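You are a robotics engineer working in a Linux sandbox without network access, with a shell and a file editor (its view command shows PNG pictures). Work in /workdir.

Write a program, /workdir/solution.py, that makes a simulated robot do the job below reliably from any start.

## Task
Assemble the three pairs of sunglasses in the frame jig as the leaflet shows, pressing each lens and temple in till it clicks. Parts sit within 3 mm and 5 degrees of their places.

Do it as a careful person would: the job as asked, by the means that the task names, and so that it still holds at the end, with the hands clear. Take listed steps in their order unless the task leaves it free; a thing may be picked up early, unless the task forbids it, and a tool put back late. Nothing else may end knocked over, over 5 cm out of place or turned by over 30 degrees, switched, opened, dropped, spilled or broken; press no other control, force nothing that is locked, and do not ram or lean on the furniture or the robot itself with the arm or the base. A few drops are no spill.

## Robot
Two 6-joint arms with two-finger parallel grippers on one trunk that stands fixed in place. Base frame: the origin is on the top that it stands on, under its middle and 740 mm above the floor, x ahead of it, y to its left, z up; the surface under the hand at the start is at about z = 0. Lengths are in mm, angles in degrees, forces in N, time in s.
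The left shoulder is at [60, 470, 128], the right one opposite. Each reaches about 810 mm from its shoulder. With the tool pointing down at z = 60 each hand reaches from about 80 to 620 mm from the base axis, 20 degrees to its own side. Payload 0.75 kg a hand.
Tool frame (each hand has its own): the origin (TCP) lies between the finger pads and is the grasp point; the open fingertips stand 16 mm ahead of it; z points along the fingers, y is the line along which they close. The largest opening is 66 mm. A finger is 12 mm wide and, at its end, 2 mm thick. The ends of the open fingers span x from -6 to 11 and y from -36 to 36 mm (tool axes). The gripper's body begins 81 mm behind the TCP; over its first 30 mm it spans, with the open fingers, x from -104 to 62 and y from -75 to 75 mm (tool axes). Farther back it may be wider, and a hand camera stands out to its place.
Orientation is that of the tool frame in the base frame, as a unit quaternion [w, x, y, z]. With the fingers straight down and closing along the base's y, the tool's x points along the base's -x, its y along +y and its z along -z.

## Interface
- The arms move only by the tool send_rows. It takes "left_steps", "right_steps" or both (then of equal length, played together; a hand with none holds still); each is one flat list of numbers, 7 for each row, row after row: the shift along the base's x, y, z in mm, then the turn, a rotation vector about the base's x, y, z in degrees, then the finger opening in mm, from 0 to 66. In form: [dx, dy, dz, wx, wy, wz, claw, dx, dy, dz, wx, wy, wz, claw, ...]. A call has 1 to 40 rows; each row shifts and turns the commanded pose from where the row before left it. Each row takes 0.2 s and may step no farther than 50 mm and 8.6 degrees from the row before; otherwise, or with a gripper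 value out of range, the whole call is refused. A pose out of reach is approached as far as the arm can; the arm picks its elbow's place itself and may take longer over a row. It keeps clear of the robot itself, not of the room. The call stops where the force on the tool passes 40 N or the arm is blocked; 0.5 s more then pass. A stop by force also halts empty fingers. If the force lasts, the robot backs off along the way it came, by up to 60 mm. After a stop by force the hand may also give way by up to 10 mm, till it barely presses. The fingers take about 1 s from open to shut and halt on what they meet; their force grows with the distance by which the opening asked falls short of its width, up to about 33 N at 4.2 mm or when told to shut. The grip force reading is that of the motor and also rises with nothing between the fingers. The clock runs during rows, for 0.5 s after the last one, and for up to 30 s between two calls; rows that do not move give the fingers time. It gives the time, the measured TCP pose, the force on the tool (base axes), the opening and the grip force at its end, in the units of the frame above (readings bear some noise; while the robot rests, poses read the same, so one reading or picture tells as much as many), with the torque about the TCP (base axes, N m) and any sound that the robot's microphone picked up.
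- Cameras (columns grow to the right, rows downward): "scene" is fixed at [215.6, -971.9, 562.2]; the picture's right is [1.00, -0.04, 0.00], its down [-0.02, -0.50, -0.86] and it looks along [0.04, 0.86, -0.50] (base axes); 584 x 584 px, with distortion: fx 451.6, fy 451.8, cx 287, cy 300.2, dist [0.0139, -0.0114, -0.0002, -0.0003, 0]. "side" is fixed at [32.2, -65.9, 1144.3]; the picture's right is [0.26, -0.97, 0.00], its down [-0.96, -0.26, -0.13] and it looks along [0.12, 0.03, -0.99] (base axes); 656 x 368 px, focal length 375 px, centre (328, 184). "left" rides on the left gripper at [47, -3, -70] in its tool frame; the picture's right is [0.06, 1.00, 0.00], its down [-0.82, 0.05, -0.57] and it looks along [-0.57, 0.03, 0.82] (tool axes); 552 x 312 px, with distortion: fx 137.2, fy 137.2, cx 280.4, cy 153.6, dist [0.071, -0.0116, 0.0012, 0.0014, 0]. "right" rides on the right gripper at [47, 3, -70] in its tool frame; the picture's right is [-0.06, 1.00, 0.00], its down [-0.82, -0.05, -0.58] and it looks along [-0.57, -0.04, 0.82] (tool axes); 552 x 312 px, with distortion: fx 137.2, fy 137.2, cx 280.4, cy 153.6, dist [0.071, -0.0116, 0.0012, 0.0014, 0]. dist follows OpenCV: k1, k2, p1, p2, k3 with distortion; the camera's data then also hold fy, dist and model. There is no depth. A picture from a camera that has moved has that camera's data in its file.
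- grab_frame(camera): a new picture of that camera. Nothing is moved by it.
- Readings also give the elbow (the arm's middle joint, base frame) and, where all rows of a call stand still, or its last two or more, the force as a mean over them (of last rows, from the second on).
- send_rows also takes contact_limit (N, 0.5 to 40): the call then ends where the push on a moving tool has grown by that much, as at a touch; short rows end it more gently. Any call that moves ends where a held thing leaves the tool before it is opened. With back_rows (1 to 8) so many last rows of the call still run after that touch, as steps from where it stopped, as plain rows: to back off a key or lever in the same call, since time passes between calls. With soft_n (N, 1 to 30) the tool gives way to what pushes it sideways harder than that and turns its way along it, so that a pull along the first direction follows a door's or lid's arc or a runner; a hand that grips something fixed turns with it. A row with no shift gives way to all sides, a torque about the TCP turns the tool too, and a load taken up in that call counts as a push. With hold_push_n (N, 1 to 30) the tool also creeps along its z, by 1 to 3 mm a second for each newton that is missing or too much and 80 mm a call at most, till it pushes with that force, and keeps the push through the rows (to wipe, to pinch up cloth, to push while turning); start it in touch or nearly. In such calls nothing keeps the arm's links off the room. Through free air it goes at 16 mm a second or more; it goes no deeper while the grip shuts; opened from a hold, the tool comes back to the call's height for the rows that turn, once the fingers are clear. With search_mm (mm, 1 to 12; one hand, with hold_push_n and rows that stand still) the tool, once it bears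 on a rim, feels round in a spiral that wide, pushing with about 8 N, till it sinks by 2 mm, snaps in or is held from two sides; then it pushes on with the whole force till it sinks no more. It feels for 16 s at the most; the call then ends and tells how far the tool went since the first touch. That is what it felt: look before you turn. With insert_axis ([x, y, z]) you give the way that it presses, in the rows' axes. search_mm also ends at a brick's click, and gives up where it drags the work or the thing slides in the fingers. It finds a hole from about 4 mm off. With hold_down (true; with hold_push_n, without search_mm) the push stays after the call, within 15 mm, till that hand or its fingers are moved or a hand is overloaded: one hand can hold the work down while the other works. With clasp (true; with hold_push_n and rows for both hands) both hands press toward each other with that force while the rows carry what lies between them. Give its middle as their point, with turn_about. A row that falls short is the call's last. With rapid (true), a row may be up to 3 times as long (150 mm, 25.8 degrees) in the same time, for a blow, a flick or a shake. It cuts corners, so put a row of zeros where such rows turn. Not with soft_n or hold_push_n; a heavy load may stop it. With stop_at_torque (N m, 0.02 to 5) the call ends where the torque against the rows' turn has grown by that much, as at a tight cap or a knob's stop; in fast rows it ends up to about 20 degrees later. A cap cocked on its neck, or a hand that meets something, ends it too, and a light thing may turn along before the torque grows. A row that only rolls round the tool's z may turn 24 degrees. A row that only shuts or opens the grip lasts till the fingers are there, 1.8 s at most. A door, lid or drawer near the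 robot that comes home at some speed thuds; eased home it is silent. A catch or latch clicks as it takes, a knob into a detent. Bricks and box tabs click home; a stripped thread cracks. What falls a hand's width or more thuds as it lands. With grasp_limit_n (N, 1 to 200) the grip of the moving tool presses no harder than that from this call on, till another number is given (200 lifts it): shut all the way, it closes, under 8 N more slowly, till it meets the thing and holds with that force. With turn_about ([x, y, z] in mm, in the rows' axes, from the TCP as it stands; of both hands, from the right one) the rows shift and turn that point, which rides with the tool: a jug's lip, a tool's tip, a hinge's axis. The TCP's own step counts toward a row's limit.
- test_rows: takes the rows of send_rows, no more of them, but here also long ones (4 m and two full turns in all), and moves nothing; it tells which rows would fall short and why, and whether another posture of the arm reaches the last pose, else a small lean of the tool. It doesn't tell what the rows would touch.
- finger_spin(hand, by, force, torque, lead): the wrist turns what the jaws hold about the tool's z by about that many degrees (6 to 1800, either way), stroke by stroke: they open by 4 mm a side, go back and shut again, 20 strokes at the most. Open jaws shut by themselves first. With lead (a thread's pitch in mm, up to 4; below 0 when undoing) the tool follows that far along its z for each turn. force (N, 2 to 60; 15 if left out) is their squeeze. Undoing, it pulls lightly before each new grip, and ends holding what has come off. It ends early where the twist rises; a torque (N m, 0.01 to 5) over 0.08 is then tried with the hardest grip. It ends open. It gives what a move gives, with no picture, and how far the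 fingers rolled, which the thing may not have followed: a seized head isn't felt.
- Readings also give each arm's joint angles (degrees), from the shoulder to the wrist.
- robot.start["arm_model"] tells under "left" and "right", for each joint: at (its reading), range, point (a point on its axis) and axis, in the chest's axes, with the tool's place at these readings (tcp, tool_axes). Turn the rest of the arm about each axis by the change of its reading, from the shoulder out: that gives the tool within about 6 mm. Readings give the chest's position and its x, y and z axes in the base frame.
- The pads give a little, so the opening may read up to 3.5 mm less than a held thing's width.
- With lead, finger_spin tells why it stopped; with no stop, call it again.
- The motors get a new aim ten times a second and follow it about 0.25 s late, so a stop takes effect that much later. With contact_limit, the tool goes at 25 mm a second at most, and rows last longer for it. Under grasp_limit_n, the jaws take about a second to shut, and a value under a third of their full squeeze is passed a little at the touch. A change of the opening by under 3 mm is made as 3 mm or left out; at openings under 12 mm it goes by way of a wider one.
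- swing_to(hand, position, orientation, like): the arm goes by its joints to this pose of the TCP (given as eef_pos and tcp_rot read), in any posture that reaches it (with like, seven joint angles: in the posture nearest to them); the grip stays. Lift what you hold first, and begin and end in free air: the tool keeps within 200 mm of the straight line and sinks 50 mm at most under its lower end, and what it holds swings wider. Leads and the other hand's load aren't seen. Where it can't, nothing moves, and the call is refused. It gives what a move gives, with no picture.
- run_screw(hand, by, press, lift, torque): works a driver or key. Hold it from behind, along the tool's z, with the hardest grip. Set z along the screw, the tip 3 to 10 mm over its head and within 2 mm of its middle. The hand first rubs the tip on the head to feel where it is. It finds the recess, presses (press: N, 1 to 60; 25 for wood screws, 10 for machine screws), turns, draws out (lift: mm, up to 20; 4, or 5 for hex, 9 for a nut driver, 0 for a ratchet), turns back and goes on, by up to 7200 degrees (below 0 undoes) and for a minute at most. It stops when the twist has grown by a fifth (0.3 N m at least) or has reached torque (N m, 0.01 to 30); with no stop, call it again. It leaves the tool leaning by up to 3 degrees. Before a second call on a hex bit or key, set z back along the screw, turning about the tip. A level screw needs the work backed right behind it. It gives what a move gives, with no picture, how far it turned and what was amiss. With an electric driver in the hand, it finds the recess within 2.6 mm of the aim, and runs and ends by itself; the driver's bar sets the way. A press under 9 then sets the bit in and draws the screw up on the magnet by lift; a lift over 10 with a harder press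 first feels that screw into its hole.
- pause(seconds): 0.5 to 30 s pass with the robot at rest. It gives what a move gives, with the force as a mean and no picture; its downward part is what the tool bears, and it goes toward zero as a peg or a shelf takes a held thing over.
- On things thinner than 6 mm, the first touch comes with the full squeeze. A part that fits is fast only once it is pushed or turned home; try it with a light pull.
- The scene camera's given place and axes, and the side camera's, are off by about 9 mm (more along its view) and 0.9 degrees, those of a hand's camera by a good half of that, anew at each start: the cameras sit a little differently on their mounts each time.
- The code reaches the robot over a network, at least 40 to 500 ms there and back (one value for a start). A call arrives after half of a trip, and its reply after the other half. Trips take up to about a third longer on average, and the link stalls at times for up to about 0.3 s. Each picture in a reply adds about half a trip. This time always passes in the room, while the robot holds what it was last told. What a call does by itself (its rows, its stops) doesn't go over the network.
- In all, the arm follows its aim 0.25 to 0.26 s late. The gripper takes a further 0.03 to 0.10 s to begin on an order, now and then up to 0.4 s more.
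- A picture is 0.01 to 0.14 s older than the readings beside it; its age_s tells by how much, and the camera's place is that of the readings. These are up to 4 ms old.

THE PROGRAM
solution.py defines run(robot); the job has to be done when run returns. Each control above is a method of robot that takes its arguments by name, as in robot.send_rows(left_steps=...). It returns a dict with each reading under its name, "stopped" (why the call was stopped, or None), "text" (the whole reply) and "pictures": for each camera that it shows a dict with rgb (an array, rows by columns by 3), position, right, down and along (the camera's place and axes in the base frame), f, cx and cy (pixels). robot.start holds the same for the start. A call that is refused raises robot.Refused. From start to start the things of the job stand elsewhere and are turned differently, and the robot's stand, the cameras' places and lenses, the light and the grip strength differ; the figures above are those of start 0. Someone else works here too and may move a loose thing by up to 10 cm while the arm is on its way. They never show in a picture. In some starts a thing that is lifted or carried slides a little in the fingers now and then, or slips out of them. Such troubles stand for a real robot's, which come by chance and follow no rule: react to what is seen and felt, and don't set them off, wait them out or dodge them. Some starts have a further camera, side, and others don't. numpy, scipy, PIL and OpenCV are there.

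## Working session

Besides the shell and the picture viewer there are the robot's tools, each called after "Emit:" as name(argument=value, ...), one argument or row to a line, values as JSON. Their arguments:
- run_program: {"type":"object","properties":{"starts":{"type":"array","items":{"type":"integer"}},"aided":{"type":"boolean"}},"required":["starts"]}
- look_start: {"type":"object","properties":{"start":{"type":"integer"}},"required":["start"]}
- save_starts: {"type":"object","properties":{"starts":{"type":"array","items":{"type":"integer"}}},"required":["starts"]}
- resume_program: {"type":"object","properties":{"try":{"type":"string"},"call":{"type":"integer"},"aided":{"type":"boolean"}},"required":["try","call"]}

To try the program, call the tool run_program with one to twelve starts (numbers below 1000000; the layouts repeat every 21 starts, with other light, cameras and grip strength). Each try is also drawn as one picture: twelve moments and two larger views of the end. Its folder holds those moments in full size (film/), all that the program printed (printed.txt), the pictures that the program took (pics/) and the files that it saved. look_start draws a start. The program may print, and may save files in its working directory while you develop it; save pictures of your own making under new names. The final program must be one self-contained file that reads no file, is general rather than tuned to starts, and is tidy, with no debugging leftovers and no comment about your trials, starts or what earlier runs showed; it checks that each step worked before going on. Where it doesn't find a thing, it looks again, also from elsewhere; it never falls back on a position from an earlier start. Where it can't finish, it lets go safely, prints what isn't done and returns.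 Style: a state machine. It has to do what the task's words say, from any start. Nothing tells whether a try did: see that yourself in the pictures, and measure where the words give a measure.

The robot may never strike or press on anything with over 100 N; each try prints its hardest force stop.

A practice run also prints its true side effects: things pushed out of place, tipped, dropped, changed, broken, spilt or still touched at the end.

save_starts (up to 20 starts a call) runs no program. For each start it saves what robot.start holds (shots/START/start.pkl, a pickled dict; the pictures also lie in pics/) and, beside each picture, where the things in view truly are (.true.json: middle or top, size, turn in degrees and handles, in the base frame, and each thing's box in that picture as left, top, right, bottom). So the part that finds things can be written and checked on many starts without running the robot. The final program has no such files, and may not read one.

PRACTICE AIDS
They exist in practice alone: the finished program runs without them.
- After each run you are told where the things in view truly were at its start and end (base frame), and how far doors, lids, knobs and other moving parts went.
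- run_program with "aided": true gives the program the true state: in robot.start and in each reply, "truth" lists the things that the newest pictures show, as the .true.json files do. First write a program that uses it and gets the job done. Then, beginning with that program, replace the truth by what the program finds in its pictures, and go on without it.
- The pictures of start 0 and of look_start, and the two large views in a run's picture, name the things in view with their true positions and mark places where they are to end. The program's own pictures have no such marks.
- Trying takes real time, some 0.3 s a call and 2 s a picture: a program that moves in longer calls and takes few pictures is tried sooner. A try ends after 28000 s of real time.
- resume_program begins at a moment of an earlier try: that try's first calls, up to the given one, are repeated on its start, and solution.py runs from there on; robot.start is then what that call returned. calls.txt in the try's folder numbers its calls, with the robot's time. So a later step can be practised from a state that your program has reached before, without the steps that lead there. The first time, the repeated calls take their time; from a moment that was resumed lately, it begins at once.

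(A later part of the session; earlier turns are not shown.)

```bash
cd /workdir && cat src/c_vision.py src/d_arm.py
```

```text
# ---------------------------------------------------------------- pictures

def whole(image):
    """Mask of all of a picture but its border."""
    return np.pad(np.ones((image.shape[0] - 4, image.shape[1] - 4), np.uint8), 2)


class Shot:
    """A picture with its lens and the camera's pose.

    free marks the pixels that may be used; surface holds the height of the fixture that a pixel shows.
    """

    def __init__(self, picture):
        self.rgb = np.asarray(picture["rgb"], np.float32)
        self.focal = np.array([picture["f"], picture.get("fy", picture["f"])])
        self.centre = np.array([picture["cx"], picture["cy"]])
        self.distortion = np.array(picture.get("dist", np.zeros(5)), float)
        u, _, v = np.linalg.svd(np.array([picture[k] for k in ("right", "down", "along")]).T)
        self.pose = frame(u @ v, picture["position"])
        self.free, self.surface = whole(self.rgb), None

    def flat(self, points):
        """Points on the ideal picture plane at distance 1."""
        local = (points - self.pose[:3, 3]) @ self.pose[:3, :3]
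        return local[..., :2] / np.maximum(local[..., 2:], 1.0)

    def bend(self, flat):
        k1, k2, p1, p2, k3 = self.distortion
        x, y = np.clip(flat[..., 0], -30, 30), np.clip(flat[..., 1], -30, 30)
        r2 = np.minimum(x * x + y * y, 5.0)
        gain = 1 + r2 * (k1 + r2 * (k2 + r2 * k3))
        bent = np.stack([x * gain + 2 * p1 * x * y + p2 * (r2 + 2 * x * x),
                         y * gain + 2 * p2 * x * y + p1 * (r2 + 2 * y * y)], -1)
        return bent * self.focal + self.centre

    def pixels(self, points):
        return self.bend(self.flat(points))

    def sample(self, pixels, image=None):
        """Values at a two-dimensional array of pixels."""
        image = self.rgb if image is None else image
        return cv2.remap(image, pixels.astype(np.float32), None, cv2.INTER_LINEAR)

    def sees(self, pixels, heights):
        """Whether things at some heights can be seen at pixels."""
        column = np.clip(np.rint(pixels[..., 0]), 0, self.free.shape[1] - 1).astype(int)
        row = np.clip(np.rint(pixels[..., 1]), 0, self.free.shape[0] - 1).astype(int)
        return (self.free[row, column] > 0) & (self.surface is None or self.surface[row, column] < heights + 6)

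    def shows(self, points):
        return self.sees(self.pixels(points), points[..., 2])

    def cover(self, pieces, pose, margin=0):
        """Mask of the pixels that convex pieces cover."""
        mask = np.zeros_like(self.free)
        steps = np.linspace(0, 1, 4, endpoint=False)[:, None]
        for piece in pieces:
            flat = np.clip(self.flat(carry(pose, piece)), -30, 30).astype(np.float32)
            hull = cv2.convexHull(flat)[:, 0]
            rim = hull[:, None] + steps * (np.roll(hull, -1, 0) - hull)[:, None]
            cv2.fillPoly(mask, [np.rint(self.bend(rim.reshape(-1, 2))).astype(np.int32)], 1)
        return cv2.dilate(mask, np.ones((2 * margin + 1,) * 2, np.uint8))


def greenness(rgb):
    return rgb[..., 1] - 0.65 * rgb[..., 0] - 0.35 * rgb[..., 2]


def is_mat(rgb):
    return greenness(rgb) > 0.2 * rgb[..., 1] + 4


# ---------------------------------------------------------------- fitting models to pictures

def outline_edges(shot, pieces, corners, spacing):
    """Places on the outline of a union of convex pieces: two corners each and the first one's share."""
    flat = (np.clip(shot.flat(corners), -4, 4) * shot.focal).astype(np.float32)
    low = flat.min(0) - 3
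    canvas = np.zeros(np.ceil(2 * (flat.max(0) + 3 - low))[::-1].astype(int), np.uint8)
    starts, ends, first = [], [], 0
    for piece in pieces:
        hull = first + cv2.convexHull(flat[first:first + len(piece)], returnPoints=False)[:, 0]
        cv2.fillConvexPoly(canvas, np.rint(32 * (flat[hull] - low)).astype(np.int32), 1, shift=4)
        starts.append(hull)
        ends.append(np.roll(hull, -1))
        first += len(piece)
    starts, ends = np.concatenate(starts), np.concatenate(ends)
    marks = np.cumsum(norm(flat[ends] - flat[starts])) / spacing
    places = np.arange(0.5, marks[-1])
    edge = np.searchsorted(marks, places)
    share = ((marks[edge] - places) / np.diff(marks, prepend=0)[edge])[:, None]
    a, b = starts[edge], ends[edge]
    along = unit(flat[b] - flat[a])
    beside = share * flat[a] + (1 - share) * flat[b] + 1.3 * along[:, ::-1] * [1, -1]
    column, row = np.rint(2 * (beside - low)).astype(int).T
    keep = (canvas[row, column] == 0) & (np.abs(flat[np.c_[a, b]]).max((1, 2)) < 3.9 * shot.focal[0])
    return a[keep], b[keep], share[keep]


def silhouette(shot, pieces, pose, spacing=3.0):
    """Points on the outline of a union of convex pieces, with tangents that run clockwise."""
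    corners = carry(pose, np.concatenate(pieces))
    a, b, share = outline_edges(shot, pieces, corners, spacing)
    return share * corners[a] + (1 - share) * corners[b], unit(corners[b] - corners[a])


def search_lines(shot, points, tangents, kind, reach):
    """Candidate edges on short lines across an outline: their offsets (pixels) and strengths.

    Kinds: a "dark" thing on any ground, a "pale" thing on the mat, a thin printed "line".
    """
    pixels = shot.pixels(points)
    slopes = np.stack([shot.pixels(points + 0.1 * axis) - pixels for axis in np.eye(3)], -1) * 10
    along = unit(np.einsum("nij,nj->ni", slopes, tangents))
    across = along[:, ::-1] * [1, -1]
    keep = shot.sees(pixels + 2 * across, points[:, 2]) & shot.sees(pixels - 2 * across, points[:, 2])
    points, pixels, slopes, along, across = (a[keep] for a in (points, pixels, slopes, along, across))
    if len(points) == 0:
        return None
    offsets = np.arange(-reach - 3, reach + 3.1, 0.5)
    lines = pixels[:, None] + offsets[:, None] * across[:, None]
    colours = sum(shot.sample(lines + side * along[:, None]) for side in (-1, 0, 1)) / 3
    colours = cv2.GaussianBlur(colours, (7, 1), 1.0)
    light = colours[..., 1]
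    if kind == "line":
        flanks = np.minimum(light[:, :-8], light[:, 8:])
        signal = (light[:, :-8] + light[:, 8:] - 2 * light[:, 4:-4]) / (flanks + 20) / 0.06
        signal = signal * (flanks > light[:, 4:-4]) * ~is_mat(colours[:, 4:-4])
    else:
        green, on_mat = greenness(colours), is_mat(colours[:, 8:])
        signal = (green[:, 5:-3] - green[:, 3:-5]) / (0.12 * np.maximum(green[:, 8:], 0) + 1.5) * on_mat
        if kind == "dark":
            signal += (light[:, 5:-3] - light[:, 3:-5]) / (0.1 * light[:, 8:] + 3) * ~on_mat
    before, middle, after = signal[:, :-2], signal[:, 1:-1], signal[:, 2:]
    peak = (middle > before) & (middle >= after) & (middle > 0.4) & shot.sees(lines[:, 5:-5], points[:, 2:])
    fine = 0.25 * (after - before) / np.maximum(2 * middle - before - after, 1e-6)
    strength = np.where(peak, middle**2 / (middle**2 + 1), 0)
    return points, np.einsum("ni,nij->nj", across, slopes), offsets[5:-5] + peak * fine, strength


class Model:
    """A rigid thing: convex pieces with an outline of some kind, and printed lines."""

    def __init__(self, pieces, kind="dark", lines=None, spacing=3.0):
        self.pieces, self.kind, self.lines, self.spacing = pieces, kind, lines, spacing

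    def observe(self, shot, pose, reach):
        """Groups of search lines, each with whether its outline may look swollen by blur."""
        outline = silhouette(shot, self.pieces, pose, self.spacing)
        groups = [(search_lines(shot, *outline, self.kind, reach), 1.0)]
        if self.lines is not None:
            points, tangents = carry(pose, self.lines[0]), self.lines[1] @ pose[:3, :3].T
            groups.append((search_lines(shot, points, tangents, "line", reach), 0.0))
        return [(*group, swells) for group, swells in groups if group is not None]


class Fit:
    def __init__(self, pose, score=0.0, count=0, certainty=np.zeros((6, 6))):
        self.pose, self.score, self.count, self.certainty = pose, score, count, certainty


def fit(observe, pose, prior, widths=(4, 2, 1, 0.7), centre=None):
    """Pose at which a model's outline lies on the pictures' edges, drawn towards a prior.

    observe(pose, reach) gives the groups of search lines; widths (pixels) go from coarse to fine.
    The score is the share of the outline that found an edge.
    """
    centre = pose if centre is None else centre
    result = Fit(pose)
    for width in widths:
        groups = observe(pose, np.ceil(2.2 * width + 0.4))
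        if sum(len(group[0]) for group in groups) < 8:
            return Fit(pose)
        points, slopes, offsets, strength = (np.concatenate([g[k] for g in groups]) for k in range(4))
        swelling = np.concatenate([np.tile(g[4] * row, (len(g[0]), 1))
                                   for g, row in zip(groups, np.eye(len(groups)))])
        jacobian = np.c_[slopes, np.radians(np.cross(points - pose[:3, 3], slopes)), swelling]
        pull = np.eye(jacobian.shape[1]) * 30
        pull[:6, :6] = prior
        goal = np.r_[difference(centre, pose), np.zeros(len(groups))]
        step = np.zeros(len(goal))
        for _ in range(5):
            near = strength * np.exp(-0.5 * ((offsets - (jacobian @ step)[:, None]) / width) ** 2)
            total = near.sum(1)
            target = (near * offsets).sum(1) / (total + 1e-9)
            found = total / (total + 0.15)
            weighted = jacobian.T * (found / width**2)
            normal = weighted @ jacobian
            step = np.linalg.solve(normal + pull, weighted @ target + pull @ goal)
        pose = nudged(pose, step)
        result = Fit(pose, float(np.minimum(found / 0.8, 1).mean()), len(points), normal[:6, :6])
    return result


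# ---------------------------------------------------------------- searching in views from above

class Chart:
    """A level grid of cells on which pictures are laid out as if seen from straight above."""

    def __init__(self, xs, ys, cell):
        self.cell = cell
        self.grid = np.stack(np.meshgrid(np.arange(*xs, cell), np.arange(*ys, cell), indexing="ij"), -1)

    def points(self, height):
        return np.dstack([self.grid, np.full(self.grid.shape[:2], height)])

    def view(self, shot, height, image=None):
        """The picture's values at the cells, and which cells it shows."""
        pixels = shot.pixels(self.points(height))
        return shot.sample(pixels, image), shot.sees(pixels, height)

    def sweep(self, layers, stamps, yaws):
        """Best score and its yaw at each cell; each layer has a stamp of points and weights."""
        best, best_yaw = np.full(self.grid.shape[:2], -np.inf), np.zeros(self.grid.shape[:2])
        for yaw in yaws:
            total = 0
            for layer, (points, weights) in zip(layers, stamps):
                cells = np.rint(points @ rz(yaw)[:2, :2].T / self.cell).astype(int)
                reach = np.abs(cells).max(0)
                kernel = np.zeros(2 * reach + 1, np.float32)
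                np.add.at(kernel, tuple((cells + reach).T), weights)
                total = total + cv2.filter2D(np.float32(layer), -1, kernel, borderType=cv2.BORDER_CONSTANT)
            best, best_yaw = np.maximum(best, total), np.where(total > best, yaw, best_yaw)
        return best, best_yaw

    def peaks(self, score, yaw, count, apart):
        """The highest peaks, each as its score and a pose on the mat."""
        size = 2 * int(apart / self.cell) + 1
        rows, columns = np.nonzero(score >= cv2.dilate(score, np.ones((size, size), np.uint8)))
        order = np.argsort(-score[rows, columns])[:count]
        return [(score[r, c], shift(*self.grid[r, c]) @ rz(yaw[r, c])) for r, c in zip(rows[order], columns[order])]


def edge_stamp(corners, band):
    """Stamp of a rectangle: plus just inside its edges, minus just outside."""
    low, high = corners[:, :2].min(0), corners[:, :2].max(0)
    points = box(*[np.arange(a - band, b + band, 1.5) for a, b in zip(low, high)], [0])[:, :2]
    depth = np.minimum(points - low, high - points).min(1)
    rim = np.abs(depth) < band
    return points[rim], np.sign(depth[rim]) / rim.sum()


def paleness(rgb):
    """1 on the white and grey fixtures, -1 on the mat, 0 on the rest."""
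    mat = is_mat(rgb)
    return np.where(mat, -1.0, (rgb.min(-1) > 100) * 1.0)


def find_fingers(shot, opening):
    """Coarse shift of the fingers from their nominal place before the camera, by the edges of their tips."""
    points, tangents = silhouette(shot, fingers(opening), np.eye(4), 2.5)
    near_tip = (points[:, 2] > -12) | ((points[:, 0] < -2) & (points[:, 2] > -25))
    points, tangents = points[near_tip], tangents[near_tip]
    across = 1.3 * unit(np.cross(tangents, points - shot.pose[:3, 3]))
    light = np.log(cv2.GaussianBlur(shot.rgb[..., 1], None, 1.2) + 10)
    sideways = np.arange(-16, 16.1, 1.6)
    shifts = box(sideways, sideways, np.arange(-30, 30.1, 2.0)) @ shot.pose[:3, :3].T
    moved = points + shifts[:, None]
    contrast = shot.sample(shot.pixels(moved + across), light) - shot.sample(shot.pixels(moved - across), light)
    return shift(*shifts[np.clip(contrast, -0.4, 0.4).sum(1).argmax()])


def fit_fingers(shots, pose):
    """Pose of the fingers in pictures whose poses are given in the tool's frame."""
    def observe(pose, reach):
        groups = []
        for shot in shots:
            points, tangents = silhouette(shot, fingers(shot.opening), pose, 4.0)
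            blade = points[:, 2] - pose[2, 3] > -53
            groups.append(search_lines(shot, points[blade], tangents[blade], "dark", reach))
        return [(*group, 1.0) for group in groups if group is not None]
    return fit(observe, pose, information(5, 5, 5, 0.6, 0.6, 0.6), (5, 4, 3, 2, 1, 0.7, 0.7), np.eye(4))


def fit_jig(shot, guess):
    return fit(lambda pose, reach: JIG.observe(shot, pose, reach), guess,
               information(15, 15, 12, 3, 3, 4), (4, 3, 2, 1.5, 1, 0.7))


def find_jig(shot):
    """Fit of the jig anywhere in a picture."""
    chart = Chart((-280, 320), (-400, 400), 3.0)
    rgb, seen = chart.view(shot, JIG_TOP + 3)
    blue = (rgb[..., 2] - rgb[..., 0] > 0.35 * rgb[..., 2] + 5) & (rgb[..., 2] > 1.1 * rgb[..., 1])
    seats = np.concatenate([box(station + np.arange(-1, 24, 3), side * np.arange(66, 79, 3), [0])[:, :2]
                            for station in STATIONS.values() for side in (-1, 1)])
    score, yaw = chart.sweep([paleness(rgb) * seen, blue & seen],
                             [edge_stamp(JIG_PLATE, 12), (seats, 1.5 / len(seats))], np.arange(-24, 25, 2))
    fits = [fit_jig(shot, guess) for _, guess in chart.peaks(score, yaw, 2, 30)]
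    return max(fits, key=lambda found: found.score * (found.count > 150))


JIG = Model([JIG_PLATE], "pale", printed_lines(), 6.0)
# ---------------------------------------------------------------- an arm

class Setback(Exception):
    """A step did not go as planned and has to be tried anew."""


FRICTION_BAND = np.array([0.18, 0.9, 0.45, 0.2, 0.2, 0.2])
CREEP = np.array([0.17, 0.03, 0.1, 0.2, 0.2, 0.2])
JOINT_STIFFNESS = np.array([43.0, 265.0, 227.0, 78.0, 37.0, 10.4])
STEP_NOISE = np.array([0.04, 0.06, 0.06, 0.15, 0.07, 0.15])
OPEN, EMPTY, MID_REACH = 66.0, 1.5, 350.0


class Friction:
    """Running estimate of how the joints follow their aims.

    A joint only creeps until its aim lies beyond a lead plus or minus a band. Whenever the tool is
    told to turn, it also takes up a small unknown twist, which stays as long as it is only shifted.
    """

    def __init__(self):
        self.state = np.r_[0, -1.3, -0.4, 0, 0, 0, FRICTION_BAND, 0, 0, 0]
        self.spread = np.diag(np.r_[0.4 * FRICTION_BAND, 0.3 * FRICTION_BAND, 0, 0, 0] ** 2)

    def gap(self, way):
        return self.state[:6] + way * self.state[6:12]

    def disturb(self, drift, twist=0.0):
        if twist:
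            self.state[12:] = self.spread[12:] = self.spread[:, 12:] = 0
        self.spread += np.diag(np.r_[drift * FRICTION_BAND * [0.3, 1, 1, 1, 1, 0.3], 0.3 * drift * FRICTION_BAND, [twist] * 3] ** 2)

    def pull(self, gaps, twisting):
        return gaps + twisting @ self.state[12:] - self.state[:6]

    def response(self, gaps, twisting):
        """How far the joints will move; twisting tells how a twist of the tool changes their aims."""
        pull, band = self.pull(gaps, twisting), self.state[6:12]
        return pull - (1 - CREEP) * np.clip(pull, -band, band)

    def slack(self, gaps, twisting):
        """How far the aims could grow before the joints move."""
        return np.maximum(self.state[6:12] - self.pull(gaps, twisting), 0)

    def learn(self, gaps, twisting, moved, noise):
        pull, band = self.pull(gaps, twisting), self.state[6:12]
        way = np.where(np.abs(moved) > CREEP * band + 1.5 * noise, np.sign(moved), np.sign(pull) * (np.abs(pull) > band))
        share = np.where(way == 0, CREEP, 1)
        rows = np.c_[-np.diag(share), -np.diag(way * (1 - CREEP)), share[:, None] * twisting]
        gain = self.spread @ rows.T @ np.linalg.inv(rows @ self.spread @ rows.T + np.diag(noise**2))
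        self.state += gain @ (moved - share * pull + way * (1 - CREEP) * band)
        self.state[6:12] = np.clip(self.state[6:12], 0.4 * FRICTION_BAND, 2.5 * FRICTION_BAND)
        self.spread -= gain @ rows @ self.spread


class Arm:
    """One arm with its camera. Poses are true ones in the jig's frame, joints are as they are read."""

    def __init__(self, robot, side):
        self.robot, self.side, self.sign = robot, side, 1 if side == "left" else -1
        start = robot.start
        self.shoulder = np.add(start["chest position"], start["arm_model"][side]["point"][1])
        self.mount, self.offsets, self.friction = shift(-MID_REACH), np.zeros(6), Friction()
        self.claw, self.load, self.grip, self.other, self.clicked = OPEN, None, np.eye(4), None, False
        self.note(start)
        self.command, self.adrift = self.read_pose, True
        self.view = Shot(start["pictures"][side])
        self.read_camera = self.camera = inverse(self.read_pose) @ self.view.pose

    def note(self, reply):
        w, x, y, z = reply[self.side + "_tcp_rot"]
        self.read_pose = frame(Rotation.from_quat([x, y, z, w]).as_matrix(), reply[self.side + "_eef_pos"])
        q = backward(self.shoulder, self.read_pose)
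        angles = np.delete(reply[self.side + "_joint angles"], 2) * np.where([1, 0, 0, 1, 0, 1], -self.sign, 1)
        slopes = jacobian(self.shoulder, q)
        self.q = q + np.linalg.solve(slopes.T @ slopes + 0.7 * np.eye(6), 0.7 * np.clip(angles - q, -0.5, 0.5))
        self.opening, self.reply = reply[self.side + "_grip_width"], reply

    def hear(self, reply):
        self.note(reply)
        self.other.note(reply)
        self.clicked |= any(sound in str(reply.get("heard")) for sound in ("snap", "click"))

    def place(self, q):
        return self.mount @ forward(self.shoulder, q + self.offsets)

    @property
    def pose(self):
        return self.place(self.q)

    @property
    def aim(self):
        return backward(self.shoulder, self.command)

    def joints(self, pose):
        """Joints for a pose; None where it is out of reach."""
        q = backward(self.shoulder, inverse(self.mount) @ pose)
        if q is None or (q - self.offsets < JOINT_LOW).any() or (q - self.offsets > JOINT_HIGH).any():
            return None
        return q - self.offsets

    def reach(self, pose):
        q = self.joints(pose)
        if q is None:
            raise Setback(f"the {self.side} arm cannot reach that far")
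        return q

    def bulk(self, q):
        """Points on the hand's body and the forearm."""
        elbow, _, tool = links(self.shoulder, q + self.offsets)
        return carry(self.mount, np.r_[carry(tool, HAND_SKIN), carry(elbow @ ry(q[2] - 90), FOREARM_SKIN)])

    def body(self, q):
        """Points on the forearm, the hand, its fingers and its load."""
        points = finger_skin(self.claw if self.load is None else self.opening)
        if self.load is not None:
            points = np.r_[points, carry(inverse(self.grip), self.load.spine)]
        return np.r_[self.bulk(q), carry(self.place(q), points)]

    def anchor(self):
        """Gives the arm an absolute goal where it is, so that its commanded pose is known exactly."""
        goal = forward(self.shoulder, self.q + self.friction.gap(0))
        x, y, z, w = Rotation.from_matrix(goal[:3, :3]).as_quat().tolist()
        try:
            self.hear(self.robot.swing_to(hand=self.side, position=goal[:3, 3].tolist(), orientation=[w, x, y, z],
                                          like=self.reply[self.side + "_joint angles"]))
            self.command, self.adrift = self.read_pose if self.reply["stopped"] else goal, False
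        except self.robot.Refused:
            pass

    def send(self, commands, **options):
        """Sends one row for each commanded pose; tells whether all of them ran."""
        for first in range(0, len(commands), 40):
            poses = [self.command, *commands[first:first + 40]]
            rows = [float(v) for a, b in zip(poses, poses[1:]) for v in (*difference(b, a), self.claw)]
            self.hear(self.robot.send_rows(**{self.side + "_steps": rows}, **options))
            if self.reply["stopped"] or "out of reach" in self.reply["text"]:
                self.command, self.adrift = self.read_pose, True
                return False
            self.command = poses[-1]
        return True

    def play(self, aims, **options):
        return self.send([forward(self.shoulder, aim) for aim in aims], **options)

    def paced(self, aims, length=45.0, angle=8.2):
        """The aims with as many between them as the limits of a row ask for."""
        rows, last = [], self.aim
        for aim in aims:
            ways = [forward(self.shoulder, q) for q in np.linspace(last, aim, 9)]
            longest = np.max([(norm(step[:3]) / length, norm(step[3:]) / angle)
                              for step in map(difference, ways[1:], ways)])
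            rows += list(np.linspace(last, aim, int(8 * longest) + 2)[1:])
            last = aim
        return rows

    def drive(self, aims, length=45.0):
        self.friction.disturb(0.1, 0.25)
        if not self.play(self.paced(aims, length)):
            raise Setback(f"the {self.side} arm was stopped on its way")

    def travel(self, waypoints):
        """A quick move by the joints through free air."""
        before = [self.q, *waypoints][-2]
        way = np.sign(waypoints[-1] - before) * (np.abs(waypoints[-1] - before) > FRICTION_BAND)
        aims = [q + self.friction.gap(0) for q in waypoints[:-1]] + [waypoints[-1] + self.friction.gap(way)]
        self.drive(np.repeat(aims, 2, axis=0), 45.0 if self.load is None else 32.0)
        self.friction.disturb(0.35)
        self.learn_from(before, 0.35 * FRICTION_BAND + 0.1)

    def learn_from(self, before, noise):
        twisting = np.linalg.inv(jacobian(self.shoulder, self.q))[:, 3:]
        self.friction.learn(self.aim - before, twisting, self.q - before, noise)

    def line(self, goal, pace):
        """Joints along the straight way to a pose, and the way each joint turns there."""
        poses = between(self.pose, goal, steps_needed(self.pose, goal, pace, pace / 2))
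        path = np.array([self.q] + [self.reach(pose) for pose in poses])
        return path, np.clip(np.diff(path, axis=0) * len(poses) / 0.04, -1, 1)

    def glide(self, goal, pace=6.0, force=None):
        """A straight move in which each joint's aim leads it by its friction, ending in a push if one is given."""
        path, ways = self.line(goal, pace)
        aims = [q + self.friction.gap(way) for q, way in zip(path, [ways[0], *ways])]
        if force is not None:
            aims += list(aims[-1] + np.linspace(0, 1, 2 + int(norm(force) / 3))[1:, None] * self.strain(force))
        self.drive(aims + aims[-1:])
        if force is None:
            self.learn_from(path[0], 0.2 * FRICTION_BAND + 0.06)

    def descend(self, goal, point, tolerance=1.2):
        """Glides down to a pose, if need be anew, till a point on the tool has come to its place."""
        for again in (True, True, False):
            self.glide(goal)
            miss = carry(goal, point) - carry(self.pose, point)
            print('   descend', miss, difference(goal, self.pose)[3:])  # dev
            if norm(miss[:2]) < tolerance or not again:
                return
            self.glide(raised(goal, 16))

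    def strain(self, force):
        """The turn of the joints' aims with which the fingertips exert a force."""
        slopes = jacobian(self.shoulder, self.q)
        levers = slopes[:3] + np.radians(np.cross(slopes[3:].T, FINGERTIP * self.read_pose[:3, 2])).T
        return np.degrees(np.degrees(levers.T @ (force @ self.mount[:3, :3])) / 1000 / JOINT_STIFFNESS)

    def pressing(self, step):
        """Presses down harder and harder till a click is heard, yielding each force."""
        base = self.q + self.friction.gap(self.line(raised(self.pose, -1), 6)[1][-1])
        for force in range(step, 37, step):
            if self.clicked or not self.play(self.paced([base + self.strain(np.array([0, 0, -force]))] * 3)):
                return
            yield force

    def relax(self):
        """Puts each aim in the middle of its joint's band, so that the arm neither presses nor creeps."""
        self.drive([self.q + self.friction.gap(0)])

    def inch(self, point, miss, weights=(1, 1, 0.3), free=True):
        """One small shift of the command, chosen so that a point on the tool makes up for a miss.

        The shoulder is kept bearing on its friction, so that the tool can go on sinking evenly.
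        """
        aiming = np.linalg.inv(jacobian(self.shoulder, self.aim))
        slopes = np.array([carry(self.place(self.q + 0.01 * step), point) for step in np.eye(6)]).T
        slopes = 100 * (slopes - carry(self.pose, point)[:, None])
        before, gaps, random = self.q, self.aim - self.q, np.random.default_rng(0)
        best = np.zeros(3)
        for spread in (10, 4, 1.5, 0.5, 0.15):
            shifts = np.r_[[best], best + random.normal(0, spread, (2000, 3))]
            ahead = gaps + shifts @ aiming[:, :3].T
            moves, slack = self.friction.response(ahead, aiming[:, 3:]), self.friction.slack(ahead, aiming[:, 3:])
            cost = norm(np.c_[(moves @ slopes.T - miss) * weights, 0.05 * shifts, 0.12 * moves * norm(slopes.T), 6 * slack[:, 1]])
            best = shifts[np.where(norm(shifts) > 1.1, cost, np.inf).argmin()]
        if not self.send([shift(*best) @ self.command] * 2):
            raise Setback(f"the {self.side} arm was stopped on its way")
        if free:
            self.friction.disturb(0.04)
            self.friction.learn(self.aim - before, aiming[:, 3:], self.q - before, STEP_NOISE)

    def sink(self, point, goal, step=1.2):
        """Lowers a point on the tool to its goal's height in small steps, steering it over the goal."""
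        for _ in range(25):
            miss = goal - carry(self.pose, point)
            if miss[2] > -0.5:
                break
            self.inch(point, np.maximum(miss, [-np.inf, -np.inf, min(-step, miss[2] / 3)]))
        return goal - carry(self.pose, point)

    def set_claw(self, claw, rows=3, **options):
        """Opens or shuts the fingers while the arm stands still."""
        self.claw = claw
        self.send([self.command] * rows, **options)

    def look(self):
        """A picture with the fingers masked out."""
        shot = Shot(self.robot.grab_frame(camera=self.side)["pictures"][self.side])
        shot.q, shot.opening, shot.tool = self.q, self.opening, self.pose
        shot.pose = shot.tool @ self.camera
        shot.free &= 1 - shot.cover(fingers(self.opening), shot.tool, 2)
        return shot

    def foresee(self, tool):
        """The camera as it would stand with the tool in a pose, and what its fingers would leave free."""
        shot = copy.copy(self.view)
        shot.pose = tool @ self.camera
        shot.free = self.view.free & 1 - shot.cover(fingers(self.claw if self.load is None else self.opening), tool, 2)
        return shot


def viewpoint(target, distance, yaw, tilt=0.0, lean=0.0):
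    """Tool pose from which the camera has a clear sight of a point."""
    return shift(*target) @ rz(yaw) @ DOWN @ ry(-tilt) @ rx(lean) @ shift(0.1 * distance - 47, 0, 70 - distance)
```

```bash
cd /workdir && cat src/e_calibration.py src/f_room.py src/g_finding.py
```

```text
# ---------------------------------------------------------------- calibration on the fingers and the jig

def in_tool_frame(arm, shot):
    bare = copy.copy(shot)
    bare.pose, bare.free = arm.read_camera, whole(shot.rgb)
    return bare


def calibrate_camera(arm, shots):
    """Finds where the camera truly sits on the hand."""
    shots = [in_tool_frame(arm, shot) for shot in shots]
    found = fit_fingers(shots, find_fingers(shots[0], shots[0].opening))
    if found.score > 0.6:
        arm.camera = inverse(found.pose) @ arm.read_camera
    return found.score > 0.6


def sighting(shot, found):
    """What a fit of the jig tells: the joints, the jig's pose before the camera, and its weight."""
    spread = np.linalg.inv(found.certainty + 1e-6 * np.eye(6)) + np.diag([0.15, 0.15, 0.15, 0.04, 0.04, 0.04]) ** 2
    axes = np.kron(np.eye(2), found.pose[:3, :3])
    return shot.q, inverse(shot.pose) @ found.pose, np.linalg.cholesky(np.linalg.inv(spread)).T @ axes


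def calibrate_joints(arm, sightings):
    """Finds the arm's place beside the jig and the zero of its joints."""
    q, seen, _ = sightings[0]
    first = forward(arm.shoulder, q) @ arm.camera @ seen
    spreads = np.array([50, 50, 1.0, 20, 0.4, 0.6, 3.0, 2.0, 4.0])

    def mount(x):
        return inverse(shift(first[0, 3] + x[0], first[1, 3] + x[1], x[2]) @ rz(heading(first[:3, 0]) + x[3]))

    def misses(x):
        jigs = [mount(x) @ forward(arm.shoulder, q + np.r_[0, x[4:]]) @ arm.camera @ seen for q, seen, _ in sightings]
        return np.concatenate([s[2] @ difference(jig, np.eye(4)) for s, jig in zip(sightings, jigs)] + [x / spreads])

    x = least_squares(misses, np.zeros(9), loss="soft_l1", f_scale=2.0).x
    arm.mount, arm.offsets = mount(x), np.r_[0, x[4:]]
    return np.sqrt(np.mean(misses(x) ** 2))


CALIBRATION_VIEWS = [  # point on the jig, distance, yaw, tilt, lean and finger opening, for the right arm
    ((0, 0, 12), 210, 110, 18, 0, 45), ((-20, 20, 12), 200, 90, 58, 0, 25), ((20, 0, 12), 200, 45, 35, 0, 66),
    ((0, -20, 12), 200, -10, 30, 0, 35), ((-50, -30, 12), 190, 10, 0, -12, 15), ((-20, 0, 12), 170, 70, 10, 0, 66)]


def first_reached(arm, poses):
    return next((q for q in map(arm.joints, poses) if q is not None), None)


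def first_sighting(room, arm):
    """Looks for the jig from high up, at one place after another."""
    for x, y, yaw in ((0, 0, 60), (-20, -90, 45), (-20, 90, 75), (-80, 0, 20)):
        q = arm.joints(viewpoint((x, y, 0), 330, -arm.sign * yaw, 12))
        if q is not None:
            room.go(arm, q)
            shot = arm.look()
            found = find_jig(shot)
            if found.score > 0.5 and found.count > 150:
                return shot, found
    raise Setback("the jig is not to be seen")


def calibrate(room, arm):
    """Measures the camera's place against the fingers, and the arm's against the jig."""
    arm.claw = OPEN
    shots = [arm.look()]
    calibrate_camera(arm, shots)
    shot, found = first_sighting(room, arm)
    seen = [(shot, found)]
    calibrate_joints(arm, [sighting(shot, found)])
    for target, distance, yaw, tilt, lean, claw in CALIBRATION_VIEWS:
        mirror = -arm.sign
        q = first_reached(arm, [viewpoint(np.subtract(target, (0.6 * nearer, nearer, 0)) * (1, mirror, 1), distance,
                                          mirror * yaw, tilt + 0.15 * nearer, mirror * lean) for nearer in (0, 30, 60, 90)])
        if q is None:
            continue
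        arm.claw = claw
        room.go(arm, q)
        shot = arm.look()
        shots.append(shot)
        found = fit_jig(shot, np.eye(4))
        if len(seen) < 3 and found.score < 0.6:
            found = max(found, find_jig(shot), key=lambda each: each.score * (norm(each.pose[:3, 3]) < 45))
        if found.score > 0.5:
            seen.append((shot, found))
            calibrate_joints(arm, [sighting(*pair) for pair in seen])
    if not calibrate_camera(arm, shots) or len(seen) < 4 or calibrate_joints(arm, [sighting(*pair) for pair in seen]) > 5:
        raise Setback(f"the {arm.side} arm's measures of the jig do not agree")
    print("calibrated", arm.side, len(seen), calibrate_joints(arm, [sighting(*pair) for pair in seen]), arm.offsets, difference(inverse(arm.mount), np.eye(4)), [round(f.score, 2) for _, f in seen])  # dev
# ---------------------------------------------------------------- the parts, and keeping clear of things

class Part:
    """A front, a lens or a temple. Its colour is that of its pair; side is 1 for left and -1 for right."""

    def __init__(self, kind, pose=None, side=-1):
        self.kind, self.pose, self.colour = kind, pose, None
        self.known, self.done, self.looks = False, False, 0
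        self.quality, self.redness, self.leftness = 0.0, 0.0, 0.0
        self.breadth = 55.0 if kind == "lens" else 20.0
        self.set_side(side)

    def set_side(self, side):
        self.side = side
        if self.kind == "front":
            self.model, self.spine = Model(front_pieces()), front_spine()
            self.stamp = stamp((self.spine, 1, 0))
        elif self.kind == "lens":
            self.model, self.spine = Model(lens_pieces(side)), lens_spine(side)
            self.stamp = stamp((self.spine, 1, 0), (level(eye_ring(5) * [1, side], 1.2), -0.7, 0))
        else:
            self.model, self.spine = Model(temple_pieces(side)), temple_spine(side)
            beyond = np.array([2.5 * self.spine[-1] - 1.5 * self.spine[-2], (0, 0, -6)])
            self.stamp = stamp((self.spine[3:], 0.93, -0.35), (self.spine[:3], 0.07, 0.25), (beyond, -0.15, 0))

    @property
    def points(self):
        return carry(self.pose, self.spine)

    @property
    def middle(self):
        return self.points.mean(0)

    @property
    def face(self):
        """Which side of a lying temple is on top."""
        return 1 if self.pose[2, 1] > 0 else -1

    def __str__(self):  # dev
        return f"{self.colour} {self.kind} {self.side}"  # dev


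def stamp(*groups):
    """Points with a weight for each of the two cues; the points of a group share its weights."""
    return (np.concatenate([points for points, *_ in groups]),
            np.concatenate([np.tile(weights, (len(points), 1)) / len(points) for points, *weights in groups]))


PART_RADIUS, ARM_RADIUS, SHOULDER_RADIUS, FAR = 3.3, 9.0, 118.0, 30.0


class Room:
    """What stands where, and ways for the arms between it."""

    def __init__(self, arms):
        self.arms, self.parts = arms, []
        arms[0].other, arms[1].other = arms[1], arms[0]
        self.fixtures = {"jig": (np.eye(4), [JIG_PLATE] + SEATS)}

    @property
    def loose(self):
        return [part for part in self.parts if not part.done]

    def relief(self):
        """A function that gives the height of the fixtures under points."""
        chart = Chart(*WORKPLACE, 2.0)
        cells, heights = chart.points(0), np.zeros(chart.grid.shape[:2])
        for name, (pose, pieces) in self.fixtures.items():
            for piece in pieces if name != "leaflet" else []:
                heights = np.maximum(heights, covered(cells, pose, piece, 0) * piece[:, 2].max())

        def floor(points):
            index = np.clip(np.rint((points[..., :2] - chart.grid[0, 0]) / chart.cell), 0, np.subtract(heights.shape, 1))
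            return heights[tuple(np.moveaxis(index.astype(int), -1, 0))]
        return floor

    def gauge(self, arm, skip=(), ground=0.0):
        """A function that gives the distance of points, up to a limit, from all but the arm and the skipped things."""
        other, shoulder = arm.other, carry(arm.mount, arm.shoulder)
        blocks = [*self.fixtures.values(), (arm.mount, TRUNK), (other.mount @ shift(*other.shoulder[:2]), PEDESTAL),
                  (arm.mount @ shift(*arm.shoulder[:2]), PEDESTAL), (np.eye(4), NEIGHBOURS)]
        blocks = [(inverse(pose), np.min(pieces, 1), np.max(pieces, 1)) for pose, pieces in blocks]
        things = [part.points for part in self.parts if part not in (*skip, arm.load, other.load)]
        trees = [(cKDTree(np.concatenate(things)), PART_RADIUS)] if things else []
        if other not in skip:
            trees.append((cKDTree(other.body(other.q)), ARM_RADIUS))

        def distance(points):
            nearest = np.minimum(np.minimum(points[:, 2] - ground, FAR), norm(points - shoulder) - SHOULDER_RADIUS)
            for into, low, high in blocks:
                local = carry(into, points)
                near = ((local > low.min(0) - FAR) & (local < high.max(0) + FAR)).all(1)
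                if near.any():
                    beyond = np.maximum(low - local[near, None], local[near, None] - high)
                    gaps = norm(np.maximum(beyond, 0)) + np.minimum(beyond.max(-1), 0)
                    nearest[near] = np.minimum(nearest[near], gaps.min(1))
            for tree, radius in trees:
                nearest = np.minimum(nearest, tree.query(points, distance_upper_bound=radius + FAR)[0] - radius)
            return nearest
        return distance

    @staticmethod
    def is_free(arm, start, goal, distance, margin):
        """Whether a move by the joints keeps the margin, or near its ends as much as these have."""
        bodies = [arm.body(q) for q in np.linspace(start, goal, 4)]
        length = 3 * norm(np.diff(bodies, axis=0)).max()
        count, ends = int(length / margin) + 2, [distance(bodies[0]).min(), distance(bodies[-1]).min()]
        for k in sorted(range(1, count), key=lambda k: -(k & -k)):
            way = length * k / count
            needed = min(margin, ends[0] - 2 + 0.15 * way, ends[1] - 2 + 0.15 * (length - way))
            if distance(arm.body(start + (goal - start) * k / count)).min() < max(needed, 1):
                return False
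        return True

    @staticmethod
    def escapes(arm, q):
        """Joints with the tool higher, drawn back, or drawn in towards the shoulder."""
        pose, up = arm.place(q), np.array([0, 0, 1.0])
        inward, back = unit((carry(arm.mount, arm.shoulder) - pose[:3, 3]) * [1, 1, 0]), -pose[:3, 2]
        moves = [height * up for height in (35, 80, 150)] + [60 * back, 130 * back, 90 * inward + 50 * up, 60 * inward + 170 * up]
        reached = [arm.joints(shift(*move) @ pose) for move in moves]
        return [each for each in reached if each is not None] + [q - [0, angle, 0, 0, 0, 0] for angle in (5, 12, 24)]

    def route(self, arm, goal, skip=()):
        """Waypoints of a free way to the goal's joints."""
        distance = self.gauge(arm, skip)
        spare = [home(arm), *self.escapes(arm, arm.q), *self.escapes(arm, goal)]
        random = np.random.default_rng(0)
        for margin, extra in ((20, 0), (10, 0), (10, 25), (7, 60)):
            for end in (arm.q, goal) * extra:
                spare.append(np.clip(end + random.normal([0, -8, 0, 0, 0, 0], [12, 10, 15, 15, 15, 15]), JOINT_LOW, JOINT_HIGH))
            stops = np.array([arm.q, goal] + [q for q in spare if distance(arm.body(q)).min() > margin])
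            costs, free = effort(stops[:, None], stops) + 8, set()
            while True:
                total, previous = dijkstra(costs, indices=1, return_predecessors=True)
                if np.isinf(total[0]):
                    break
                path = [0]
                while path[-1] != 1:
                    path.append(previous[path[-1]])
                for a, b in zip(path, path[1:]):
                    if (a, b) not in free and not self.is_free(arm, stops[a], stops[b], distance, margin):
                        costs[a, b] = costs[b, a] = 0
                        break
                    free.add((a, b))
                else:
                    return list(stops[path[1:]])
        raise Setback(f"the {arm.side} arm finds no free way")

    def go(self, arm, goal, skip=()):
        if arm.adrift:
            arm.anchor()
        arm.travel(self.route(arm, arm.reach(goal) if goal.ndim == 2 else goal, skip))

    def park(self, arm):
        if np.abs(arm.q - home(arm)).max() > 5:
            self.go(arm, home(arm))
            arm.anchor()


def effort(start, goal):
    return np.abs(goal - start) @ [1.5, 1.5, 1, 0.5, 0.5, 0.4]


def home(arm):
    """Joints with the hand high up and out of the other arm's way."""
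    return backward(arm.shoulder, shift(300, arm.sign * 420, 250) @ DOWN)
# ---------------------------------------------------------------- finding the fixtures and the parts

WORKPLACE = (-330, 340), (-540, 470)
FIXTURES = {"rest": (REST, 1), "tray": (TRAY, -1), "holder": (HOLDER, -1)}


def blend(chart, shots, height, images):
    """Mean of the images' values at the cells, near cameras counting more; 0 where none sees the cell."""
    total, weights = 0, 1e-3
    for shot, image in zip(shots, images):
        values, seen = chart.view(shot, height, image)
        weight = seen * (300 / norm(chart.points(height) - shot.pose[:3, 3])) ** 6
        total, weights = total + weight * values, weights + weight
    return total / weights


def covered(points, pose, corners, margin):
    """Whether points lie over a box, seen from above."""
    local = carry(inverse(pose), points)[..., :2]
    return ((local > corners[:, :2].min(0) - margin) & (local < corners[:, :2].max(0) + margin)).all(-1)


def find_fixtures(shots):
    """The leaflet, the front rest, the lens tray and the temple holder, as far as they are seen."""
    chart, pale = Chart(*WORKPLACE, 3.0), [np.float32(paleness(shot.rgb)) for shot in shots]
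    cells = chart.points(0)
    taken = covered(cells, np.eye(4), JIG_PLATE, 2)
    points, weights = edge_stamp(LEAFLET[0] * [15, 1, 1], 12)
    foot = points[:, 0] < 30
    score, yaw = chart.sweep([blend(chart, shots, 0, pale) * ~taken], [(points[foot], weights[foot])], np.arange(-20, 21))
    _, pose = chart.peaks(np.where(cells[..., 0] > JIG_PLATE[:, 0].max(), score, -1), yaw, 1, 30)[0]
    found = {"leaflet": (pose @ ry(LEAFLET_LEAN), LEAFLET)}
    taken |= covered(cells, pose, LEAFLET[0] * [60, 1.1, 1], 2)
    for name, (pieces, side) in FIXTURES.items():
        layer = np.where(taken, -1, blend(chart, shots, pieces[0][:, 2].max(), pale))
        score, yaw = chart.sweep([layer], [edge_stamp(pieces[0], 9)], np.arange(-90, 90, 2))
        score, pose = chart.peaks(np.where(side * cells[..., 1] > 0, score, -1), yaw, 1, 30)[0]
        if score > 0.4:
            found[name] = fit_fixture(pieces, shots, pose).pose, pieces
            taken |= covered(cells, found[name][0], pieces[0], 2)
    return found


def fit_fixture(pieces, shots, pose):
    plate = Model(pieces[:1], "pale", spacing=6.0)
    return fit(lambda at, reach: [group for shot in shots for group in plate.observe(shot, at, reach)],
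               pose, information(10, 10, 0.01, 0.01, 0.01, 5), (4, 3, 2, 1))


def cues(shot, distance, width):
    """For each pixel, how much it differs from the ground within some width, and how much it looks like a plug."""
    rgb = cv2.GaussianBlur(shot.rgb, None, 0.6)
    size = min(2 * int(width * shot.focal[0] / distance / 2) + 3, 81)
    kernel = cv2.getStructuringElement(cv2.MORPH_ELLIPSE, (size, size))
    light, green, mat = rgb[..., 1].copy(), greenness(rgb), is_mat(rgb)
    ground_light, ground_green = (cv2.morphologyEx(image, cv2.MORPH_CLOSE, kernel) for image in (light, green))
    bare = mat & (green > 0.7 * np.median(np.r_[green[mat], 40]))
    darker = 1.5 * (1 - light / (ground_light + 1)) * ~bare
    faded = 1.2 * (1 - green / np.maximum(ground_green, 1)) * (ground_green > 0.12 * ground_light + 4)
    dark = np.clip(np.maximum(darker, faded), 0, 1)
    metal = np.clip(3 * rgb.min(-1) / np.percentile(np.r_[light[mat], 120], 60) - 1.5, 0, 1)
    return np.float32(np.dstack([dark, dark * metal]))


def showing(shots, points, count=4):
    """The pictures that show most of the points from near by."""
    worth = [shot.shows(points).mean() / norm(points.mean(0) - shot.pose[:3, 3]) for shot in shots]
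    return [shots[k] for k in np.argsort(worth)[::-1][:count] if worth[k] > 0.35 * max(worth)]


def screened(shots, fixtures):
    """The pictures, with a note of what the fixtures hide."""
    for shot in shots:
        shot.surface = np.zeros(shot.free.shape, np.uint8)
        for name, (pose, pieces) in fixtures.items():
            for height in (250,) if name == "leaflet" else (12, 18, 23, 28, 34):
                slices = [np.maximum(piece, [-np.inf, -np.inf, height % 250]) for piece in pieces if piece[:, 2].max() >= height]
                shot.surface = np.maximum(shot.surface, height * shot.cover(slices, pose))
    return shots


def without(shots, parts, margin=1):
    """The pictures with some parts masked out."""
    shots = [copy.copy(shot) for shot in shots]
    for shot, part in itertools.product(shots, parts):
        shot.free = shot.free & 1 - shot.cover(part.model.pieces, part.pose, margin)
    return shots


def seek(part, shots, axes, spreads, floor=None):
    """Coarse pose at which a part's stamp matches the pictures, and how well, by a narrowing random search.

    The part is shifted along the given axes and turned about them.
    """
    random, (points, weights) = np.random.default_rng(0), part.stamp
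    arms, distances = carry(inverse(axes) @ part.pose, points), [norm(part.middle - shot.pose[:3, 3]) for shot in shots]
    images = [cues(shot, distance, part.breadth) for shot, distance in zip(shots, distances)]
    mean, covariance = np.zeros(6), np.diag(np.square(spreads))
    for blur in np.geomspace(4.0, 1.5, 9):
        steps = random.multivariate_normal(mean, covariance, 500)
        spins = Rotation.from_rotvec(steps[:, 3:], degrees=True).as_matrix()
        points = carry(axes, arms @ spins.transpose(0, 2, 1) + steps[:, None, :3])
        total, count = 0.2 * np.array([0.3, 0]), 0.2
        for shot, image, distance in zip(shots, images, distances):
            pixels = shot.pixels(points)
            seen = shot.sees(pixels, points[..., 2])[..., None]
            total = total + seen * shot.sample(pixels, cv2.GaussianBlur(image, None, blur * shot.focal[0] / distance))
            count = count + seen
        match = (total / count * weights).sum((1, 2))
        score = match - 0.002 * norm(steps / spreads) ** 2
        if floor is not None:
            score -= 0.01 * np.abs((points[..., 2] - floor(points))[:, weights[:, 0] > 0].min(1) - 2.5)
        best = steps[np.argsort(-score)[:40]]
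        mean, covariance = best.mean(0), 1.2 * np.cov(best.T, ddof=0) + np.outer(best.mean(0) - mean, best.mean(0) - mean)
    return axes @ nudged(np.eye(4), mean) @ inverse(axes) @ part.pose, float(np.sort(match)[-20])


def fit_part(part, shots, pose, prior, widths=(3, 2, 1, 0.7)):
    return fit(lambda at, reach: [g for shot in shots for g in part.model.observe(shot, at, reach)], pose, prior, widths)


def lying(side, face):
    """Pose of a temple that lies along x on level ground; face is 1 where its left face is on top."""
    return shift(-70, 0, 2.5) @ ry(90) @ rz(90 * face) @ rz(-10 * side)


def redness(part, shots):
    """How much redder than the mat a part is, glare left out."""
    points = carry(part.pose, part.spine[part.spine[:, 2] > 16] if part.kind == "temple" else part.spine)
    colours = [shot.sample(shot.pixels(points)[None])[0][shot.shows(points)] for shot in shots]
    colours, mat = (np.concatenate(found + [np.ones((1, 3))]) for found in (colours, [s.rgb[is_mat(s.rgb)] for s in shots]))
    colours = colours[colours.min(1) <= np.percentile(colours.min(1), 60)]
    return np.log((np.median(colours, axis=0) + 3) / (np.median(mat, axis=0) + 3)) @ [1, -1, 0]


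def twin(part):
    """The part of the other hand that lies closest to a lens or a temple."""
    other = Part(part.kind, part.pose, -part.side)
    if part.kind == "temple":
        spin = Rotation.align_vectors(part.points - part.middle, other.spine - other.spine.mean(0))[0].as_matrix()
        other.pose = frame(spin, part.middle - spin @ other.spine.mean(0))
    return other


def examine(part, shots, floor):
    """Fits a part to pictures of the place where it is thought to lie."""
    coarse, match = seek(part, shots, shift(*part.middle), np.array([6, 6, 6, 7, 7, 5.0]), floor)
    found = fit_part(part, shots, coarse, information(4, 4, 4, 5, 5, 5), (2, 1.5, 1, 0.7))
    part.pose, part.quality = found.pose, found.score * match


def leftness(part, shots):
    """By how much the left one of a pair fits the pictures better than the right one."""
    return sum(each.side * fit_part(each, shots, each.pose, information(4, 4, 4, 5, 5, 5), (2, 1, 0.7, 0.5, 0.5)).score
               for each in (part, twin(part)))


def spot(shape, shots, floor, area=WORKPLACE, count=10):
    """Whatever in the pictures looks like a given part, the likeliest first."""
    kind, chart, heights = shape.kind, Chart(*area, 2.0), (3, 12, 22, 36)
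    images = [cues(shot, max(shot.pose[2, 3], 100), shape.breadth) for shot in shots]
    layers = [[cv2.GaussianBlur(blend(chart, shots, height, [image[..., k].copy() for image in images]), None, 0.8)
               for k in range(2 if kind == "temple" else 1)] for height in heights]
    spotted = []
    for rest in [lying(shape.side, 1), lying(shape.side, -1)] if kind == "temple" else [np.eye(4)]:
        stamps = [(carry(rest, shape.stamp[0])[weights != 0, :2], weights[weights != 0]) for weights in shape.stamp[1].T]
        peaks = [(score, shift(z=height - 3) @ pose) for height, layer in zip(heights, layers)
                 for score, pose in chart.peaks(*chart.sweep(layer, stamps, np.arange(0, 360, 5)), count, 10)]
        tried = []
        for score, pose in sorted(peaks, key=lambda peak: -peak[0]):
            if score > 0.25 and all(norm(difference(pose, other) * [1, 1, 0, 0, 0, 1]) > 18 for other in tried):
                tried.append(pose)
                part = Part(kind, pose @ rest, shape.side)
                examine(part, showing(shots, part.points), floor)
                spotted.append(part)
    distinct = []
    for part in sorted(spotted, key=lambda part: -part.quality):
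        if overlap(part, distinct) < 0.45:
            distinct.append(part)
    return distinct


def overlap(part, others):
    """Share of a part that lies where others lie, seen from above."""
    if not others:
        return 0.0
    tree = cKDTree(np.concatenate([other.points for other in others]) * [1, 1, 0.3])
    return np.mean(tree.query(part.points * [1, 1, 0.3])[0] < 5)
```

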